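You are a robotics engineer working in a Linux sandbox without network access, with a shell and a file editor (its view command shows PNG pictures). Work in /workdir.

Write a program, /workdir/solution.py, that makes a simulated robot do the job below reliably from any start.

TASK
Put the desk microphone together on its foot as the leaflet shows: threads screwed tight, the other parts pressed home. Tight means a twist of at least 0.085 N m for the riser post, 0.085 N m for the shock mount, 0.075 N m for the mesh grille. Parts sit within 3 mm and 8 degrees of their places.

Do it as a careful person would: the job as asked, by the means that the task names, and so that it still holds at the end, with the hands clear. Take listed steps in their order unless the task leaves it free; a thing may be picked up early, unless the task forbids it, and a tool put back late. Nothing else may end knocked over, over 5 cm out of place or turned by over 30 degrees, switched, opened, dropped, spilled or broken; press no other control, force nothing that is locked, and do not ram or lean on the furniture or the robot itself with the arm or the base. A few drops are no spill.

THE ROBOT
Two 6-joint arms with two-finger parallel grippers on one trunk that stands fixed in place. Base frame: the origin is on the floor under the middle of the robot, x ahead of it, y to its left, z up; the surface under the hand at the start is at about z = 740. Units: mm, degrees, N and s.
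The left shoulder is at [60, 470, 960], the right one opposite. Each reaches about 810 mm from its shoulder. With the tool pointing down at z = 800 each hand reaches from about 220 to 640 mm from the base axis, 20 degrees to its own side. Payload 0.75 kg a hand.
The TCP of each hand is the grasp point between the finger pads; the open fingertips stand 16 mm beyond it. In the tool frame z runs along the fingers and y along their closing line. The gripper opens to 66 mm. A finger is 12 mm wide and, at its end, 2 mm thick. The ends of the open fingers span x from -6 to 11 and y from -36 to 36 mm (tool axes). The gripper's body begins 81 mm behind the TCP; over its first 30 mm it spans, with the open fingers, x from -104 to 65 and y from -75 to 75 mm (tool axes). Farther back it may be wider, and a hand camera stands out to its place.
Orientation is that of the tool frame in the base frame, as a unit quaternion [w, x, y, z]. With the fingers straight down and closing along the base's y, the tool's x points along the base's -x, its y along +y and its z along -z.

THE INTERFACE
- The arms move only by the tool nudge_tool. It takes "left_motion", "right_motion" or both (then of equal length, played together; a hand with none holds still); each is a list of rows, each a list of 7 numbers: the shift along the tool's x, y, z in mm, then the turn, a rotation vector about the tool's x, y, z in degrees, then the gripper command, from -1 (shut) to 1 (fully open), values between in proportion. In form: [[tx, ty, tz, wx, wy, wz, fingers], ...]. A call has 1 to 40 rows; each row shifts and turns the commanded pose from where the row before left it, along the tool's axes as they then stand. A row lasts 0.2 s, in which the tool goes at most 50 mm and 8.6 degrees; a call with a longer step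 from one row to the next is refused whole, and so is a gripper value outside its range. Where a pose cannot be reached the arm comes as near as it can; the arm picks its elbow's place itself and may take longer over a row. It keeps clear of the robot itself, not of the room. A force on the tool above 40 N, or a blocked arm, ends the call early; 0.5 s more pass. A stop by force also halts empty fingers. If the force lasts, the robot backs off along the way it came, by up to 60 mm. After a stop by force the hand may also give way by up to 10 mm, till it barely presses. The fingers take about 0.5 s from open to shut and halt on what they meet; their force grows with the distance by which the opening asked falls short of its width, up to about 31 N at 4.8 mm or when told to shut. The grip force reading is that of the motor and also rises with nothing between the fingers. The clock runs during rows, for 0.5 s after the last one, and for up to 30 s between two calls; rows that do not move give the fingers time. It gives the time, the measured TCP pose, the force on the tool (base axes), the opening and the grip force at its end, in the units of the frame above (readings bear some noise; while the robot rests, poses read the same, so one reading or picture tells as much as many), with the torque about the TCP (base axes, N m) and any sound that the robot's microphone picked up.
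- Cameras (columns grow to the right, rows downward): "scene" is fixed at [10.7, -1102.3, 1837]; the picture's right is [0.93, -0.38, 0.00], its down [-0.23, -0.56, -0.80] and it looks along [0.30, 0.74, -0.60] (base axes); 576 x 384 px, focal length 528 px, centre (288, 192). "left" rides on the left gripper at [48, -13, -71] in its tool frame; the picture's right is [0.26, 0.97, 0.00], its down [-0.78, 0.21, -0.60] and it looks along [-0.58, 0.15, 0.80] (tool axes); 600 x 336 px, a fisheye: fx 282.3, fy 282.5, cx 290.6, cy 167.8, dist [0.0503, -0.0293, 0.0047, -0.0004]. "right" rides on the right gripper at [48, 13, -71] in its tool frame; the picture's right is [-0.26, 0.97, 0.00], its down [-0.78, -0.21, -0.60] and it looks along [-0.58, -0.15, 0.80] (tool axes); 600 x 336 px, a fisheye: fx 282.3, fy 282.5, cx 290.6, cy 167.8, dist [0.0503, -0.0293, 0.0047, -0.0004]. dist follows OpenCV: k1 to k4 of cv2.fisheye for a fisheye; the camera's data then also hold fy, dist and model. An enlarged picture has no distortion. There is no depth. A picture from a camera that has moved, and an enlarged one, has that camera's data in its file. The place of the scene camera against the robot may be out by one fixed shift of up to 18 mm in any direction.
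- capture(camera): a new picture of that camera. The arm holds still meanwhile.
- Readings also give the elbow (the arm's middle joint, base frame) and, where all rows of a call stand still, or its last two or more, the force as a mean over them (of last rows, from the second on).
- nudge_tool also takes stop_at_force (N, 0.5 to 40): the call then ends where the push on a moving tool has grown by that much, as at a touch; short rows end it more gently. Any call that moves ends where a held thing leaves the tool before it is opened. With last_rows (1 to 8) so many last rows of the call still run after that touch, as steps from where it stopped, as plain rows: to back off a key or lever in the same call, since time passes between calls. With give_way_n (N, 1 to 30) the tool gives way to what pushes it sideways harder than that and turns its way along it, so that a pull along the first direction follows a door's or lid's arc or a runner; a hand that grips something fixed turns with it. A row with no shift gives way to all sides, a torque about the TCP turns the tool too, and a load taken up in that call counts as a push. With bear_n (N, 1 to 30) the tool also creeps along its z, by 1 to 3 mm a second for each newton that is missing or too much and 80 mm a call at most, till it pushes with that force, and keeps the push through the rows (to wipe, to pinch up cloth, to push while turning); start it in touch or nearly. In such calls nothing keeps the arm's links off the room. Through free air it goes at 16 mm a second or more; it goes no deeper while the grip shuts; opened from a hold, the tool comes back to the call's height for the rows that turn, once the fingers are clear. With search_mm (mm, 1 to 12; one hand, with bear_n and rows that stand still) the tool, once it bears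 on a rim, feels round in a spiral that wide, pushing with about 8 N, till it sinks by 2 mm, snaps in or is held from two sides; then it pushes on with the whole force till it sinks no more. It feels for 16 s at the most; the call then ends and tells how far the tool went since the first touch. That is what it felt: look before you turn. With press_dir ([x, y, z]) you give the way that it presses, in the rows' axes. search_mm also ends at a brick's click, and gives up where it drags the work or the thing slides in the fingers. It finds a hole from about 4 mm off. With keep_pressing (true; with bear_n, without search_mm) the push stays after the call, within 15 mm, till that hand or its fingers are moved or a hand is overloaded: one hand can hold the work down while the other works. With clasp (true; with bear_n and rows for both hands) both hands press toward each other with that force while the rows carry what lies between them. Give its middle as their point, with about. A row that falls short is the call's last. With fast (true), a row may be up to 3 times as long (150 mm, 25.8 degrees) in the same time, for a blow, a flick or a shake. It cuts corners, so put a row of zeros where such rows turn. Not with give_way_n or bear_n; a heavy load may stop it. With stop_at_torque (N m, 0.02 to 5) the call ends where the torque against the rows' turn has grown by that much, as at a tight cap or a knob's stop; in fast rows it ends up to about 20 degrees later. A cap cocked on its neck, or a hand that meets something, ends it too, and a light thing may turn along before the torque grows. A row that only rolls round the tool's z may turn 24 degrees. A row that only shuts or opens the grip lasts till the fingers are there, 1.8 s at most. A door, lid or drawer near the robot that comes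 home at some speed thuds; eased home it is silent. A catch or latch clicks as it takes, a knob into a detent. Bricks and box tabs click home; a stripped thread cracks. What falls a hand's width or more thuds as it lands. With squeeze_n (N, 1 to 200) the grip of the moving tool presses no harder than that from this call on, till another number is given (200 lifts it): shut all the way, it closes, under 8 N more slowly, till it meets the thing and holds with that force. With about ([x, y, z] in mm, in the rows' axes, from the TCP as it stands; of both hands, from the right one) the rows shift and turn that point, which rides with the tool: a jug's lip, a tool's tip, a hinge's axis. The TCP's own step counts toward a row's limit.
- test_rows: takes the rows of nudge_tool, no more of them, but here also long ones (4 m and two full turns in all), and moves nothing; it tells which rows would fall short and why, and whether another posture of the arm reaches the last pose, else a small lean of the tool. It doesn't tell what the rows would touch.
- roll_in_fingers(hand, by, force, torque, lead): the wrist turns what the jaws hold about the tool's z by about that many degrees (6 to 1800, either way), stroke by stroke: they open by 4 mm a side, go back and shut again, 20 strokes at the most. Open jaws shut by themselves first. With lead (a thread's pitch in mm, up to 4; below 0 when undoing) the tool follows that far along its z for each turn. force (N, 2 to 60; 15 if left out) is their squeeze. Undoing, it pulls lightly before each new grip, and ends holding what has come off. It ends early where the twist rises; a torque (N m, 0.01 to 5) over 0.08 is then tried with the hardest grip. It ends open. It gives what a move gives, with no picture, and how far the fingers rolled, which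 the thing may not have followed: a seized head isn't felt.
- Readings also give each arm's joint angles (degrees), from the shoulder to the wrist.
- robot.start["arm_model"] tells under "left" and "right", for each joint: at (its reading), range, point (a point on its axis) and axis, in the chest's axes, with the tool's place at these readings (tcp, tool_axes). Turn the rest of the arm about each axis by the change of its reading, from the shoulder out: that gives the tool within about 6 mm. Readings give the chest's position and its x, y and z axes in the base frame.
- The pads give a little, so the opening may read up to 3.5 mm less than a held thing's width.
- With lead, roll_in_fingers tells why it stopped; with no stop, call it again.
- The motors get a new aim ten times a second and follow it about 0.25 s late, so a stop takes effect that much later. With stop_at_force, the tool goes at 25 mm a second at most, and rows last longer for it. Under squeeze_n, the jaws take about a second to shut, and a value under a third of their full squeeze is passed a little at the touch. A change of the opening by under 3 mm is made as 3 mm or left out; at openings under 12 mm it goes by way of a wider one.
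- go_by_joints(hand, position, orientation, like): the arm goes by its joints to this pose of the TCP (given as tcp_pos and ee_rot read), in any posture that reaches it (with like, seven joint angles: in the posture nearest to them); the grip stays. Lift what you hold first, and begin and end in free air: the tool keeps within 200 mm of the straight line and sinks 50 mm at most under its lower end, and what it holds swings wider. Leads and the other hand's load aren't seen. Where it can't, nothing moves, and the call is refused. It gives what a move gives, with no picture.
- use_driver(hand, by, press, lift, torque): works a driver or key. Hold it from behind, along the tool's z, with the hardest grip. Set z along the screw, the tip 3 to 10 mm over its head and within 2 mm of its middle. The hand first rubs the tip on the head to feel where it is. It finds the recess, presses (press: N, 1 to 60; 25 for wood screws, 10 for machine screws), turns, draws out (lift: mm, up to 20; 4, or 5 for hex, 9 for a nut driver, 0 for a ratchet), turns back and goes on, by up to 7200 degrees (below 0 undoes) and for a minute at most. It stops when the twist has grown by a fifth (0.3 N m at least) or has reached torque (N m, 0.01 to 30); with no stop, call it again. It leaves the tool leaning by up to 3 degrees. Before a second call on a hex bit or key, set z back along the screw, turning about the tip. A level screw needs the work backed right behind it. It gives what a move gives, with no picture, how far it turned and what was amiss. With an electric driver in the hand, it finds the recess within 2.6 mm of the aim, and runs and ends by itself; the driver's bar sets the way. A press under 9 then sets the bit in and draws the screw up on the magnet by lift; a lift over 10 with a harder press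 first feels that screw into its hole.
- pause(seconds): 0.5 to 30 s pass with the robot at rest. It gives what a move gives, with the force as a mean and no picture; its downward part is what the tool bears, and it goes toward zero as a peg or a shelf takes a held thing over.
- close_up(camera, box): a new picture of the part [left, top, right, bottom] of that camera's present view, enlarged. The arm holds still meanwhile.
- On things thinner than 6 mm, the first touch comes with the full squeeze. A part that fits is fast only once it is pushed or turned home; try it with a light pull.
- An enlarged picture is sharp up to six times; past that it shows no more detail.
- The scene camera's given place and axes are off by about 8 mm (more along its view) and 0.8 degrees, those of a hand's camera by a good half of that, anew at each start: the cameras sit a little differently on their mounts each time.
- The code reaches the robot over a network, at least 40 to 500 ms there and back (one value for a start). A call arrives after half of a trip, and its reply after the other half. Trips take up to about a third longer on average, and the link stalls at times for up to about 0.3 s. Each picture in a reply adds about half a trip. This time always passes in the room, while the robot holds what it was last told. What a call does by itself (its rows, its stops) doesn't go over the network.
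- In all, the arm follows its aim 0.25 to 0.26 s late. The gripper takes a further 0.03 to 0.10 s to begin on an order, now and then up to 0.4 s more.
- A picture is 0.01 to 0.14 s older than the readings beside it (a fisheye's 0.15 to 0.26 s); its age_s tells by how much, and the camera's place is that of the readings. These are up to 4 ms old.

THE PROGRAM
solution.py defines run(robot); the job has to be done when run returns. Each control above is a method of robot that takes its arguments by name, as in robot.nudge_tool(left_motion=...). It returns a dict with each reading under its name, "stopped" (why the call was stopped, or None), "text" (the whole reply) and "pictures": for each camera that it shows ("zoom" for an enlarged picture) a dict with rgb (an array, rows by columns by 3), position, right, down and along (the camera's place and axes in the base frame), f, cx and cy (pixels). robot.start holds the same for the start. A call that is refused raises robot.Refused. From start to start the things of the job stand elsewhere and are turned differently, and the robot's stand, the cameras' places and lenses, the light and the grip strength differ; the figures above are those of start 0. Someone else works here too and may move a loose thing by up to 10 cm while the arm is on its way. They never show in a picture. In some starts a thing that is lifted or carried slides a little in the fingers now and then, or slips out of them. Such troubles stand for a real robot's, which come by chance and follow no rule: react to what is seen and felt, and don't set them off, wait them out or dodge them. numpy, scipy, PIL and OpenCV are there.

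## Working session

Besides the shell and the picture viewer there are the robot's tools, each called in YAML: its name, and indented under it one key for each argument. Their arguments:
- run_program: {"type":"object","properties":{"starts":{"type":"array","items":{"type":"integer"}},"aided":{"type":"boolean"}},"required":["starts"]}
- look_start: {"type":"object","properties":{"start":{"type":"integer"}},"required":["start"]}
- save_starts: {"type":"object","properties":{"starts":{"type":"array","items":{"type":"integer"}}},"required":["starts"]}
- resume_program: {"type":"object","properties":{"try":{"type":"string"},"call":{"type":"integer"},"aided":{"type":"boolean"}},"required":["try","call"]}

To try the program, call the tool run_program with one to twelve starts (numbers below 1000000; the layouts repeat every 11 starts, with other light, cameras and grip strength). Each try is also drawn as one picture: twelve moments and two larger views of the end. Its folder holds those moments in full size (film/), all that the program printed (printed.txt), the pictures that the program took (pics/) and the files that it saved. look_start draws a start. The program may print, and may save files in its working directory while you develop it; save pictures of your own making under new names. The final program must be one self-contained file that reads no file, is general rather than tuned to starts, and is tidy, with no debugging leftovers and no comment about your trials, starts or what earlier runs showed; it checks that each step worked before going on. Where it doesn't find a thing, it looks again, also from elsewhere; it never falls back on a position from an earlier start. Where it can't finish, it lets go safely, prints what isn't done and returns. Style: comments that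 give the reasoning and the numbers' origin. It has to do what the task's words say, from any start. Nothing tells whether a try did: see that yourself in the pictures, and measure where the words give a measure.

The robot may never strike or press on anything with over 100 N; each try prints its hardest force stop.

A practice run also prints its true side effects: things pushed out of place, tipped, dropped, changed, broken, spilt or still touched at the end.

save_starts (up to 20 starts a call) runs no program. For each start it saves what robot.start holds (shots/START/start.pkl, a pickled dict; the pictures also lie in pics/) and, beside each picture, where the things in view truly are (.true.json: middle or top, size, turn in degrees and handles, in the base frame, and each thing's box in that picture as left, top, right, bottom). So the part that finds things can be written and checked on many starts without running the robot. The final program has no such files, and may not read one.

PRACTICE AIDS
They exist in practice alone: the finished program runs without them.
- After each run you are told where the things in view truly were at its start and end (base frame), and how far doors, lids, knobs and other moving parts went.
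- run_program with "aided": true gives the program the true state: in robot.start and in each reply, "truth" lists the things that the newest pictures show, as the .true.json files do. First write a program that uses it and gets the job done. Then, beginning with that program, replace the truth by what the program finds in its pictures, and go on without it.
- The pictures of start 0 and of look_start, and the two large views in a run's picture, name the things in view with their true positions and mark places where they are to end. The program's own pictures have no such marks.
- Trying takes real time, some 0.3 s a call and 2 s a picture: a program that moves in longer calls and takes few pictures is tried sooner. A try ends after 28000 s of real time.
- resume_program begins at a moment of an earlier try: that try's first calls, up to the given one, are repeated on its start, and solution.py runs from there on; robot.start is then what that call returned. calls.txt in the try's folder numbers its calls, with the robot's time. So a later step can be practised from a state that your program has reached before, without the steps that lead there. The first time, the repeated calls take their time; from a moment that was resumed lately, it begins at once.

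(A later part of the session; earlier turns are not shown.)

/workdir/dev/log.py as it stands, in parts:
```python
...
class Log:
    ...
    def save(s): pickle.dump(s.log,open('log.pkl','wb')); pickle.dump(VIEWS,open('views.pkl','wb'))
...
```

View /tmp/ends.png

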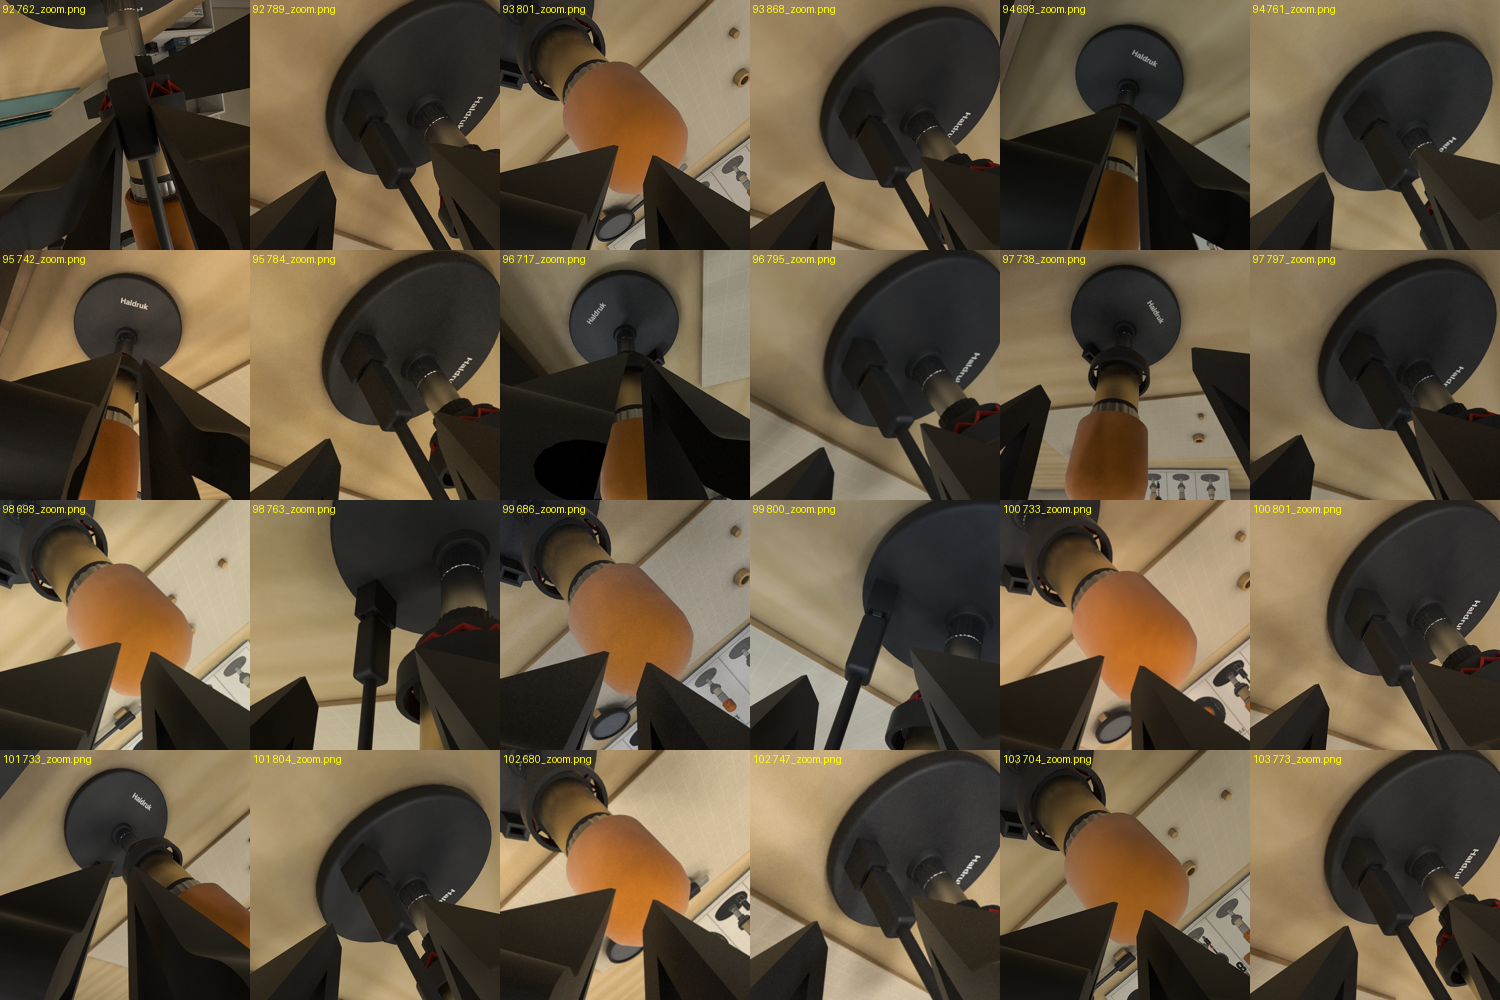

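View /workdir/runs/046_start103/film.png

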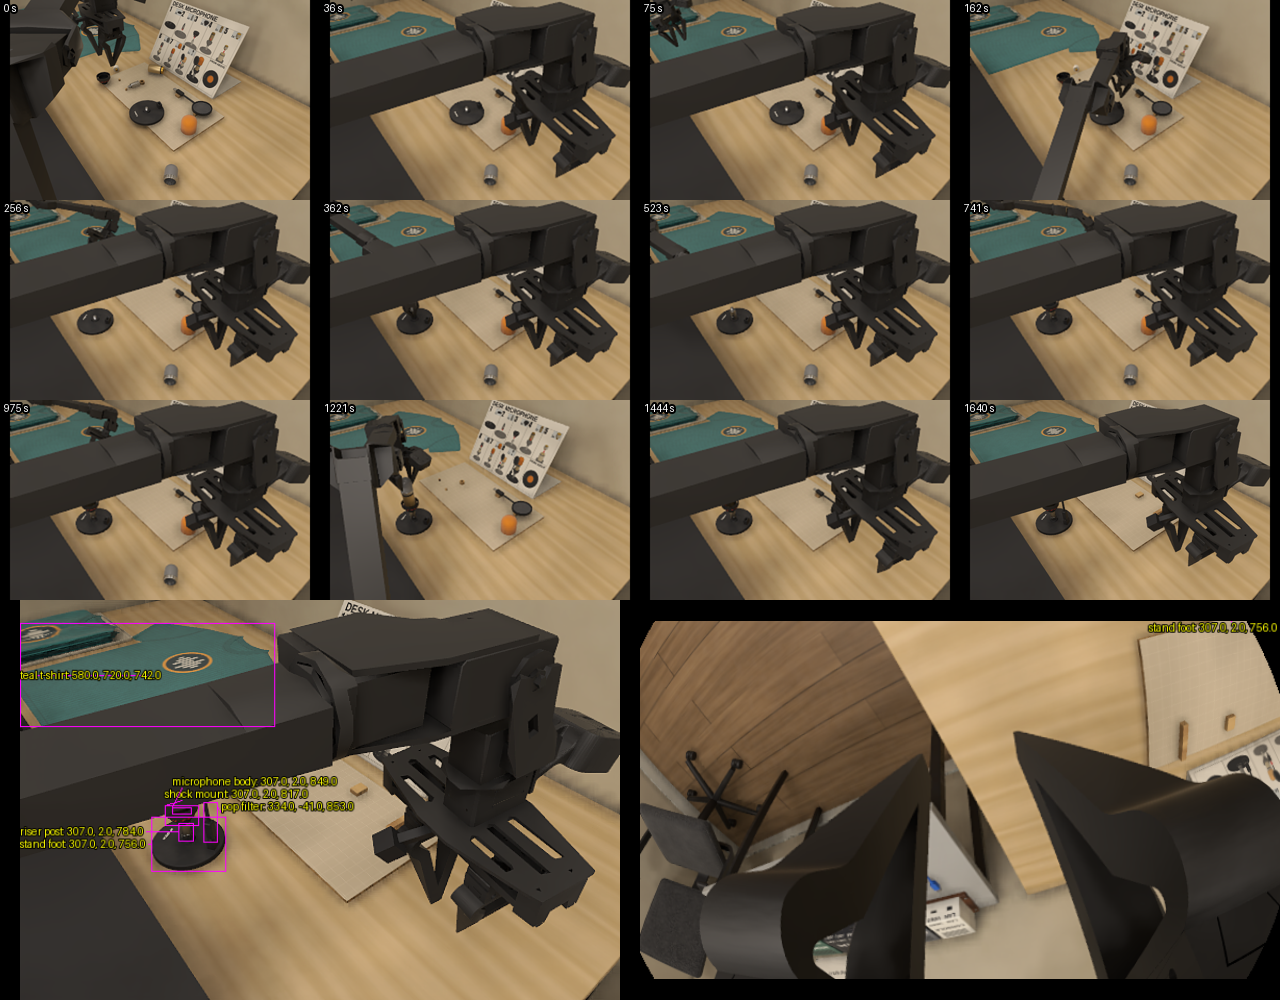

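View /workdir/runs/046_start97/film.png

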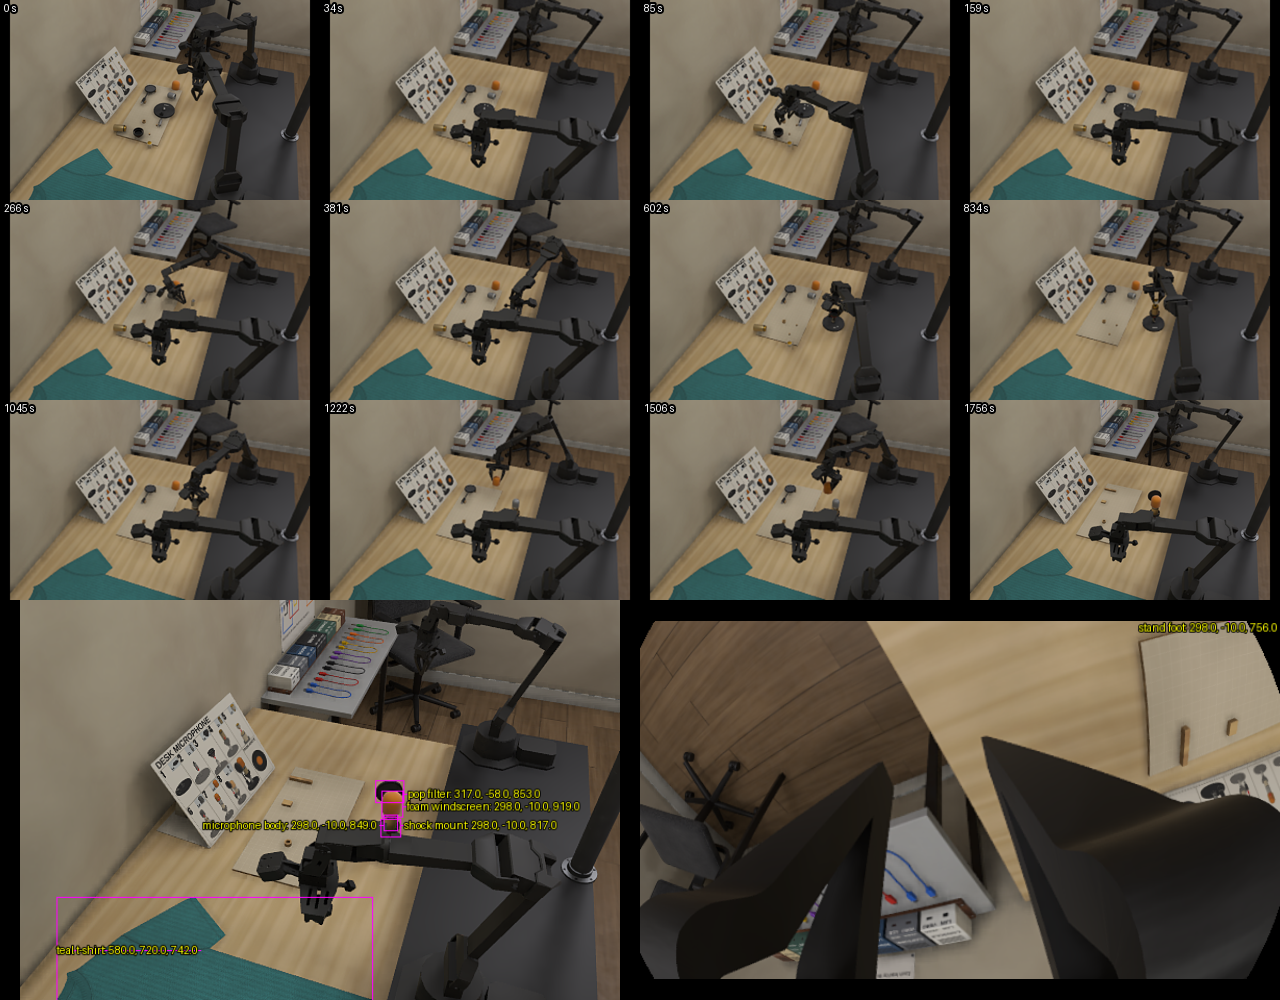

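```bash
cd /workdir; python3 -c "
from PIL import Image, ImageDraw
import glob,numpy as np
W=Image.new('RGB',(1400,1000)); D=ImageDraw.Draw(W)
fs=sorted(glob.glob('runs/046_start97/pics/*.png'),key=lambda f:int(f.split('/')[-1].split('_')[0]))[-50:-15]
for k,f in enumerate(fs):
    x,y=(k%7)*200,(k//7)*200
    W.paste(Image.open(f).convert('RGB').resize((200,200)),(x,y)); D.text((x+3,y+3),f.split('/')[-1],fill='yellow')
W.save('/tmp/ends.png')"
```

```text
(no output)
```

View /tmp/ends.png

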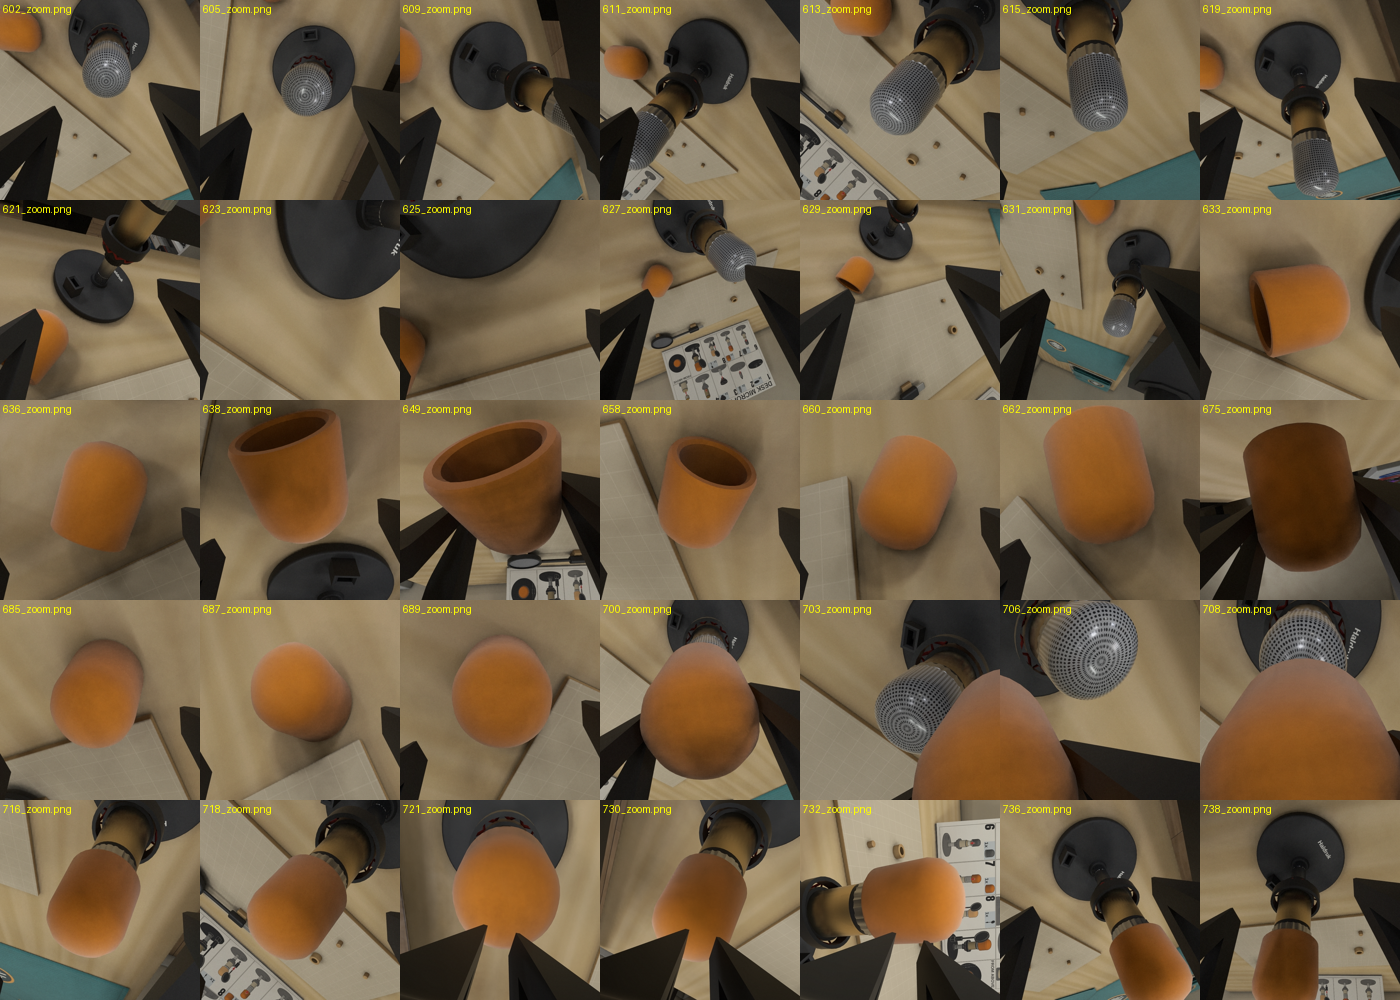

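run_program:
  starts: [104,105,106,107,108,109,110,111,112,113,114,115]

```text
start 104: the program ran to its end; ended at 1753 s after 755 calls; force stops 0; side effects: none; picture: runs/047_start104/film.png
truly, at the start (base frame, mm): stand foot middle [429.0, 42.0, 763.0], turned 140.0 degrees; riser post middle [592.0, 307.0, 758.0], turned -104.0 degrees; shock mount middle [471.0, 256.0, 767.0], turned -42.0 degrees; microphone body middle [664.0, 230.0, 767.0], turned 110.0 degrees; microphone capsule middle [483.0, 177.0, 763.0], turned -126.0 degrees; mesh grille middle [549.0, -122.0, 768.0], turned 115.0 degrees; foam windscreen middle [421.0, -159.0, 775.0], turned 120.0 degrees; pop filter middle [643.0, -48.0, 765.0], turned 0.0 degrees; beige project board middle [565.0, 70.0, 750.0], turned -90.0 degrees
truly, at the end (base frame, mm): stand foot middle [287.0, 20.0, 756.0], turned 19.0 degrees; riser post middle [287.0, 20.0, 784.0], turned 179.0 degrees; shock mount middle [287.0, 20.0, 817.0], turned -73.0 degrees; microphone body middle [287.0, 20.0, 849.0], turned -124.0 degrees; microphone capsule middle [288.0, 20.0, 891.0], turned -134.0 degrees; mesh grille middle [287.0, 20.0, 903.0], turned -127.0 degrees; foam windscreen middle [287.0, 20.0, 919.0], turned -165.0 degrees; pop filter middle [304.0, -28.0, 853.0], turned -161.0 degrees
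Setback: the riser is not where it was.
The microphone is put together.

start 105: the program ran to its end; ended at 1588 s after 664 calls; force stops 0; side effects: none; picture: runs/047_start105/film.png
truly, at the start (base frame, mm): stand foot middle [442.0, 11.0, 763.0], turned -5.0 degrees; riser post middle [520.0, -171.0, 758.0], turned 107.0 degrees; shock mount middle [483.0, 160.0, 767.0], turned 145.0 degrees; microphone body middle [644.0, 7.0, 767.0], turned -147.0 degrees; microphone capsule middle [577.0, -209.0, 763.0], turned -11.0 degrees; mesh grille middle [447.0, -274.0, 768.0], turned 120.0 degrees; foam windscreen middle [541.0, -337.0, 770.0], turned -153.0 degrees; pop filter middle [650.0, -176.0, 765.0], turned -1.0 degrees; beige project board middle [574.0, -57.0, 750.0], turned -91.0 degrees
truly, at the end (base frame, mm): stand foot middle [309.0, 0.0, 756.0], turned 35.0 degrees; riser post middle [309.0, 0.0, 784.0], turned 110.0 degrees; shock mount middle [309.0, 0.0, 817.0], turned 46.0 degrees; microphone body middle [309.0, 0.0, 849.0], turned -164.0 degrees; microphone capsule middle [309.0, 0.0, 890.0], turned 17.0 degrees; mesh grille middle [309.0, 0.0, 903.0], turned -165.0 degrees; foam windscreen middle [309.0, 0.0, 919.0], turned -105.0 degrees; pop filter middle [339.0, -41.0, 853.0], turned -143.0 degrees; teal t-shirt middle [580.0, 670.0, 742.0], its own corners (two of the hem, then the upper outer ends) [[213.0, 919.0, 742.0], [213.0, 421.0, 742.0], [763.0, 308.0, 741.0], [762.0, 1032.0, 741.0]], the middle of its top edge [893.0, 670.0, 742.0], 100% lying open
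The microphone is put together.

start 106: the program ran to its end; ended at 2010 s after 837 calls; force stops 0; side effects: none; picture: runs/047_start106/film.png
truly, at the start (base frame, mm): stand foot middle [455.0, 66.0, 764.0], turned 87.0 degrees; riser post middle [347.0, 164.0, 750.0], turned -24.0 degrees; shock mount middle [448.0, 290.0, 767.0], turned -63.0 degrees; microphone body middle [675.0, 132.0, 767.0], turned -91.0 degrees; microphone capsule middle [576.0, 279.0, 763.0], turned -39.0 degrees; mesh grille middle [446.0, -146.0, 768.0], turned 31.0 degrees; foam windscreen middle [551.0, -77.0, 778.0], turned -153.0 degrees; pop filter middle [643.0, -48.0, 765.0], turned 0.0 degrees; beige project board middle [565.0, 70.0, 750.0], turned -90.0 degrees
truly, at the end (base frame, mm): stand foot middle [296.0, 0.0, 756.0], turned 23.0 degrees; riser post middle [296.0, 0.0, 784.0], turned -173.0 degrees; shock mount middle [296.0, 0.0, 817.0], turned -125.0 degrees; microphone body middle [296.0, 0.0, 849.0], turned 2.0 degrees; microphone capsule middle [296.0, 0.0, 891.0], turned -68.0 degrees; mesh grille middle [296.0, 0.0, 903.0], turned -32.0 degrees; foam windscreen middle [296.0, 0.0, 919.0], turned -92.0 degrees; pop filter middle [315.0, -47.0, 853.0], turned -158.0 degrees
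Setback: the left arm was stopped: stopped in row 7 (left hand): the held thing left the tool; the commanded pose is now the measured one.
Setback: the filter can't be brought to its place as it is held.
The microphone is put together.

start 107: the program ran to its end; ended at 1960 s after 790 calls; force stops 0; side effects: none; picture: runs/047_start107/film.png
truly, at the start (base frame, mm): stand foot middle [389.0, 137.0, 764.0], turned 81.0 degrees; riser post middle [305.0, 332.0, 750.0], turned -175.0 degrees; shock mount middle [526.0, 196.0, 767.0], turned -69.0 degrees; microphone body middle [535.0, 294.0, 767.0], turned -107.0 degrees; microphone capsule middle [394.0, 24.0, 763.0], turned 95.0 degrees; mesh grille middle [453.0, 0.0, 774.0], turned -90.0 degrees; foam windscreen middle [401.0, -147.0, 775.0], turned -141.0 degrees; pop filter middle [593.0, 2.0, 765.0], turned 0.0 degrees; beige project board middle [515.0, 120.0, 750.0], turned -90.0 degrees
truly, at the end (base frame, mm): stand foot middle [297.0, 6.0, 756.0], turned 24.0 degrees; riser post middle [297.0, 6.0, 784.0], turned -142.0 degrees; shock mount middle [297.0, 6.0, 817.0], turned -164.0 degrees; microphone body middle [297.0, 6.0, 849.0], turned 22.0 degrees; microphone capsule middle [297.0, 6.0, 890.0], turned 113.0 degrees; mesh grille middle [297.0, 6.0, 903.0], turned -154.0 degrees; foam windscreen middle [297.0, 6.0, 919.0], turned -163.0 degrees; pop filter middle [318.0, -41.0, 853.0], turned -157.0 degrees
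Setback: the filter can't be brought to its place as it is held.
The microphone is put together.

start 108: the program ran to its end; ended at 1896 s after 812 calls; force stops 0; side effects: none; picture: runs/047_start108/film.png
truly, at the start (base frame, mm): stand foot middle [493.0, -50.0, 764.0], turned 180.0 degrees; riser post middle [481.0, 56.0, 758.0], turned -172.0 degrees; shock mount middle [564.0, 189.0, 767.0], turned -93.0 degrees; microphone body middle [680.0, 183.0, 767.0], turned 101.0 degrees; microphone capsule middle [482.0, 233.0, 755.0], turned -156.0 degrees; mesh grille middle [490.0, -182.0, 768.0], turned 83.0 degrees; foam windscreen middle [491.0, -292.0, 776.0], turned 162.0 degrees; pop filter middle [643.0, -148.0, 765.0], turned 0.0 degrees; beige project board middle [565.0, -30.0, 750.0], turned -90.0 degrees
truly, at the end (base frame, mm): stand foot middle [302.0, -18.0, 756.0], turned 27.0 degrees; riser post middle [302.0, -18.0, 784.0], turned 127.0 degrees; shock mount middle [302.0, -18.0, 817.0], turned -172.0 degrees; microphone body middle [302.0, -18.0, 849.0], turned 38.0 degrees; microphone capsule middle [302.0, -18.0, 890.0], turned -137.0 degrees; mesh grille middle [302.0, -18.0, 903.0], turned -166.0 degrees; foam windscreen middle [302.0, -18.0, 919.0], turned -59.0 degrees; pop filter middle [326.0, -63.0, 853.0], turned -153.0 degrees
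Setback: the riser is not to be found.
Setback: the fingers don't get round the riser.
The microphone is put together.

start 109: the program ran to its end; ended at 1676 s after 713 calls; force stops 0; side effects: none; picture: runs/047_start109/film.png
truly, at the start (base frame, mm): stand foot middle [529.0, -27.0, 764.0], turned -91.0 degrees; riser post middle [489.0, 131.0, 758.0], turned 111.0 degrees; shock mount middle [510.0, 216.0, 767.0], turned -111.0 degrees; microphone body middle [592.0, 183.0, 767.0], turned -78.0 degrees; microphone capsule middle [426.0, -140.0, 753.0], turned 90.0 degrees; mesh grille middle [522.0, -170.0, 768.0], turned -92.0 degrees; foam windscreen middle [487.0, -254.0, 778.0], turned -111.0 degrees; pop filter middle [645.0, -147.0, 765.0], turned -1.0 degrees; beige project board middle [569.0, -28.0, 750.0], turned -91.0 degrees
truly, at the end (base frame, mm): stand foot middle [307.0, 6.0, 756.0], turned 25.0 degrees; riser post middle [307.0, 6.0, 784.0], turned -134.0 degrees; shock mount middle [307.0, 6.0, 817.0], turned -161.0 degrees; microphone body middle [307.0, 6.0, 849.0], turned 156.0 degrees; microphone capsule middle [308.0, 6.0, 891.0], turned -113.0 degrees; mesh grille middle [307.0, 6.0, 903.0], turned 15.0 degrees; foam windscreen middle [307.0, 6.0, 919.0], turned -75.0 degrees; pop filter middle [329.0, -40.0, 853.0], turned -153.0 degrees; teal t-shirt middle [580.0, 720.0, 742.0], its own corners (two of the hem, then the upper outer ends) [[213.0, 969.0, 742.0], [213.0, 471.0, 742.0], [763.0, 358.0, 741.0], [762.0, 1082.0, 741.0]], the middle of its top edge [893.0, 720.0, 742.0], 100% lying open
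Setback: the body is not where it was.
The microphone is put together.

start 110: the program ran to its end; ended at 1589 s after 691 calls; force stops 0; side effects: none; picture: runs/047_start110/film.png
truly, at the start (base frame, mm): stand foot middle [525.0, 70.0, 764.0], turned -90.0 degrees; riser post middle [427.0, -121.0, 755.0], turned -179.0 degrees; shock mount middle [455.0, 341.0, 761.0], turned 71.0 degrees; microphone body middle [642.0, 237.0, 767.0], turned -129.0 degrees; microphone capsule middle [456.0, 190.0, 763.0], turned -116.0 degrees; mesh grille middle [477.0, -60.0, 768.0], turned -115.0 degrees; foam windscreen middle [473.0, -178.0, 778.0], turned 180.0 degrees; pop filter middle [643.0, -48.0, 765.0], turned 0.0 degrees; beige project board middle [565.0, 70.0, 750.0], turned -90.0 degrees
truly, at the end (base frame, mm): stand foot middle [298.0, 9.0, 756.0], turned 22.0 degrees; riser post middle [298.0, 9.0, 784.0], turned -50.0 degrees; shock mount middle [298.0, 9.0, 817.0], turned 92.0 degrees; microphone body middle [298.0, 9.0, 849.0], turned -117.0 degrees; microphone capsule middle [298.0, 9.0, 890.0], turned -143.0 degrees; mesh grille middle [298.0, 9.0, 903.0], turned -59.0 degrees; foam windscreen middle [298.0, 9.0, 919.0], turned 151.0 degrees; pop filter middle [318.0, -38.0, 853.0], turned -157.0 degrees
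Setback: the right arm was stopped: stopped in row 40 (right hand): the held thing left the tool; the commanded pose is now the measured one.
The microphone is put together.

start 111: the program ran to its end; ended at 1996 s after 743 calls; force stops 0; side effects: none; picture: runs/047_start111/film.png
truly, at the start (base frame, mm): stand foot middle [479.0, 67.0, 764.0], turned 168.0 degrees; riser post middle [643.0, 329.0, 755.0], turned 89.0 degrees; shock mount middle [445.0, 281.0, 767.0], turned 42.0 degrees; microphone body middle [634.0, 201.0, 767.0], turned -167.0 degrees; microphone capsule middle [564.0, -105.0, 763.0], turned -12.0 degrees; mesh grille middle [367.0, -90.0, 760.0], turned 87.0 degrees; foam windscreen middle [535.0, -195.0, 775.0], turned -104.0 degrees; pop filter middle [643.0, -48.0, 765.0], turned 0.0 degrees; beige project board middle [565.0, 70.0, 750.0], turned -90.0 degrees
truly, at the end (base frame, mm): stand foot middle [299.0, 7.0, 756.0], turned 32.0 degrees; riser post middle [299.0, 7.0, 784.0], turned 179.0 degrees; shock mount middle [299.0, 7.0, 817.0], turned 124.0 degrees; microphone body middle [299.0, 7.0, 849.0], turned 20.0 degrees; mesh grille middle [299.0, 7.0, 903.0], turned -85.0 degrees; foam windscreen middle [299.0, 7.0, 919.0], turned -146.0 degrees; pop filter middle [326.0, -37.0, 853.0], turned -147.0 degrees
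The microphone is put together.

start 112: the program ran to its end; ended at 1741 s after 795 calls; force stops 0; side effects: none; picture: runs/047_start112/film.png
truly, at the start (base frame, mm): stand foot middle [459.0, 90.0, 764.0], turned -1.0 degrees; riser post middle [455.0, -24.0, 758.0], turned 121.0 degrees; shock mount middle [533.0, 266.0, 767.0], turned 129.0 degrees; microphone body middle [667.0, 90.0, 767.0], turned -180.0 degrees; microphone capsule middle [567.0, 67.0, 763.0], turned 174.0 degrees; mesh grille middle [507.0, -168.0, 768.0], turned -68.0 degrees; foam windscreen middle [423.0, -138.0, 775.0], turned -111.0 degrees; pop filter middle [643.0, -48.0, 765.0], turned 0.0 degrees; beige project board middle [565.0, 70.0, 750.0], turned -90.0 degrees
truly, at the end (base frame, mm): stand foot middle [300.0, 14.0, 756.0], turned 30.0 degrees; riser post middle [300.0, 14.0, 784.0], turned -1.0 degrees; shock mount middle [300.0, 14.0, 817.0], turned 119.0 degrees; microphone body middle [300.0, 14.0, 849.0], turned 26.0 degrees; mesh grille middle [300.0, 14.0, 903.0], turned 49.0 degrees; foam windscreen middle [300.0, 14.0, 919.0], turned -41.0 degrees; pop filter middle [325.0, -30.0, 853.0], turned -150.0 degrees
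Setback: the mount is not where it was.
The microphone is put together.

start 113: the program ran to its end; ended at 1860 s after 721 calls; force stops 0; side effects: none; picture: runs/047_start113/film.png
truly, at the start (base frame, mm): stand foot middle [426.0, 118.0, 764.0], turned -172.0 degrees; riser post middle [512.0, 345.0, 758.0], turned -1.0 degrees; shock mount middle [397.0, 320.0, 767.0], turned 151.0 degrees; microphone body middle [619.0, 302.0, 767.0], turned 151.0 degrees; microphone capsule middle [503.0, 244.0, 763.0], turned 85.0 degrees; mesh grille middle [334.0, 19.0, 760.0], turned -156.0 degrees; foam windscreen middle [505.0, -43.0, 778.0], turned 19.0 degrees; pop filter middle [591.0, 7.0, 765.0], turned -1.0 degrees; beige project board middle [515.0, 126.0, 750.0], turned -91.0 degrees
truly, at the end (base frame, mm): stand foot middle [309.0, 11.0, 756.0], turned 20.0 degrees; riser post middle [309.0, 11.0, 784.0], turned 168.0 degrees; shock mount middle [309.0, 11.0, 817.0], turned -169.0 degrees; microphone body middle [309.0, 11.0, 849.0], turned -10.0 degrees; microphone capsule middle [310.0, 11.0, 890.0], turned 50.0 degrees; mesh grille middle [309.0, 11.0, 903.0], turned -140.0 degrees; foam windscreen middle [309.0, 11.0, 919.0], turned 76.0 degrees; pop filter middle [327.0, -37.0, 853.0], turned -160.0 degrees
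The microphone is put together.

start 114: the program ran to its end; ended at 1783 s after 762 calls; force stops 0; side effects: none; picture: runs/047_start114/film.png
truly, at the start (base frame, mm): stand foot middle [477.0, -87.0, 764.0], turned 75.0 degrees; riser post middle [534.0, 84.0, 758.0], turned -94.0 degrees; shock mount middle [450.0, 187.0, 767.0], turned 104.0 degrees; microphone body middle [676.0, 109.0, 767.0], turned -146.0 degrees; microphone capsule middle [547.0, 248.0, 753.0], turned -30.0 degrees; mesh grille middle [374.0, -345.0, 760.0], turned -47.0 degrees; foam windscreen middle [539.0, -245.0, 778.0], turned -79.0 degrees; pop filter middle [643.0, -148.0, 765.0], turned 0.0 degrees; beige project board middle [565.0, -30.0, 750.0], turned -90.0 degrees
truly, at the end (base frame, mm): stand foot middle [299.0, 8.0, 756.0], turned 29.0 degrees; riser post middle [299.0, 8.0, 784.0], turned -19.0 degrees; shock mount middle [299.0, 8.0, 817.0], turned 69.0 degrees; microphone body middle [299.0, 8.0, 849.0], turned -4.0 degrees; microphone capsule middle [299.0, 8.0, 890.0], turned 164.0 degrees; mesh grille middle [299.0, 8.0, 903.0], turned 173.0 degrees; foam windscreen middle [299.0, 8.0, 919.0], turned -44.0 degrees; pop filter middle [324.0, -36.0, 853.0], turned -151.0 degrees; teal t-shirt middle [580.0, 720.0, 742.0], its own corners (two of the hem, then the upper outer ends) [[213.0, 969.0, 742.0], [213.0, 471.0, 742.0], [763.0, 358.0, 741.0], [762.0, 1082.0, 741.0]], the middle of its top edge [893.0, 720.0, 742.0], 100% lying open
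Setback: the capsule can't be brought to its place as it is held.
The microphone is put together.

start 115: the program ran to its end; ended at 1567 s after 710 calls; force stops 0; side effects: none; picture: runs/047_start115/film.png
truly, at the start (base frame, mm): stand foot middle [429.0, 42.0, 763.0], turned 140.0 degrees; riser post middle [592.0, 307.0, 758.0], turned -104.0 degrees; shock mount middle [471.0, 256.0, 767.0], turned -42.0 degrees; microphone body middle [664.0, 230.0, 767.0], turned 110.0 degrees; microphone capsule middle [483.0, 177.0, 763.0], turned -126.0 degrees; mesh grille middle [549.0, -122.0, 768.0], turned 115.0 degrees; foam windscreen middle [421.0, -159.0, 775.0], turned 120.0 degrees; pop filter middle [643.0, -48.0, 765.0], turned 0.0 degrees; beige project board middle [565.0, 70.0, 750.0], turned -90.0 degrees
truly, at the end (base frame, mm): stand foot middle [299.0, 14.0, 756.0], turned 16.0 degrees; riser post middle [299.0, 14.0, 784.0], turned 179.0 degrees; shock mount middle [299.0, 14.0, 817.0], turned -80.0 degrees; microphone body middle [299.0, 14.0, 849.0], turned -23.0 degrees; microphone capsule middle [299.0, 14.0, 891.0], turned -142.0 degrees; mesh grille middle [299.0, 14.0, 903.0], turned -148.0 degrees; foam windscreen middle [299.0, 14.0, 919.0], turned -177.0 degrees; pop filter middle [314.0, -35.0, 853.0], turned -164.0 degrees
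The microphone is put together.
```

```bash
cd /workdir; python3 -c "
from PIL import Image, ImageDraw
import glob,numpy as np
def sheet(fs,out,cols=8,w=190):
    W=Image.new('RGB',(cols*w,-(-len(fs)//cols)*w)); D=ImageDraw.Draw(W)
    for k,f in enumerate(fs):
        x,y=(k%cols)*w,(k//cols)*w
        W.paste(Image.open(f).convert('RGB').resize((w,w)),(x,y)); D.text((x+3,y+3),f.split('/')[1][9:]+' '+f.split('/')[-1][:3],fill='yellow')
    W.save(out)
P=lambda r:sorted(glob.glob(f'runs/{r}/pics/*zoom.png'),key=lambda f:int(f.split('/')[-1].split('_')[0]))
sheet(P('047_start108')[28:84],'/tmp/a.png')
sheet(P('046_start99')[-24:-8]+P('047_start106')[-24:-8]+P('047_start107')[-24:-8],'/tmp/b.png')
"; cmp solution.py dev/final_046.py && cmp solution.py runs/047_start108/solution.py && echo same
```

```text
same
```

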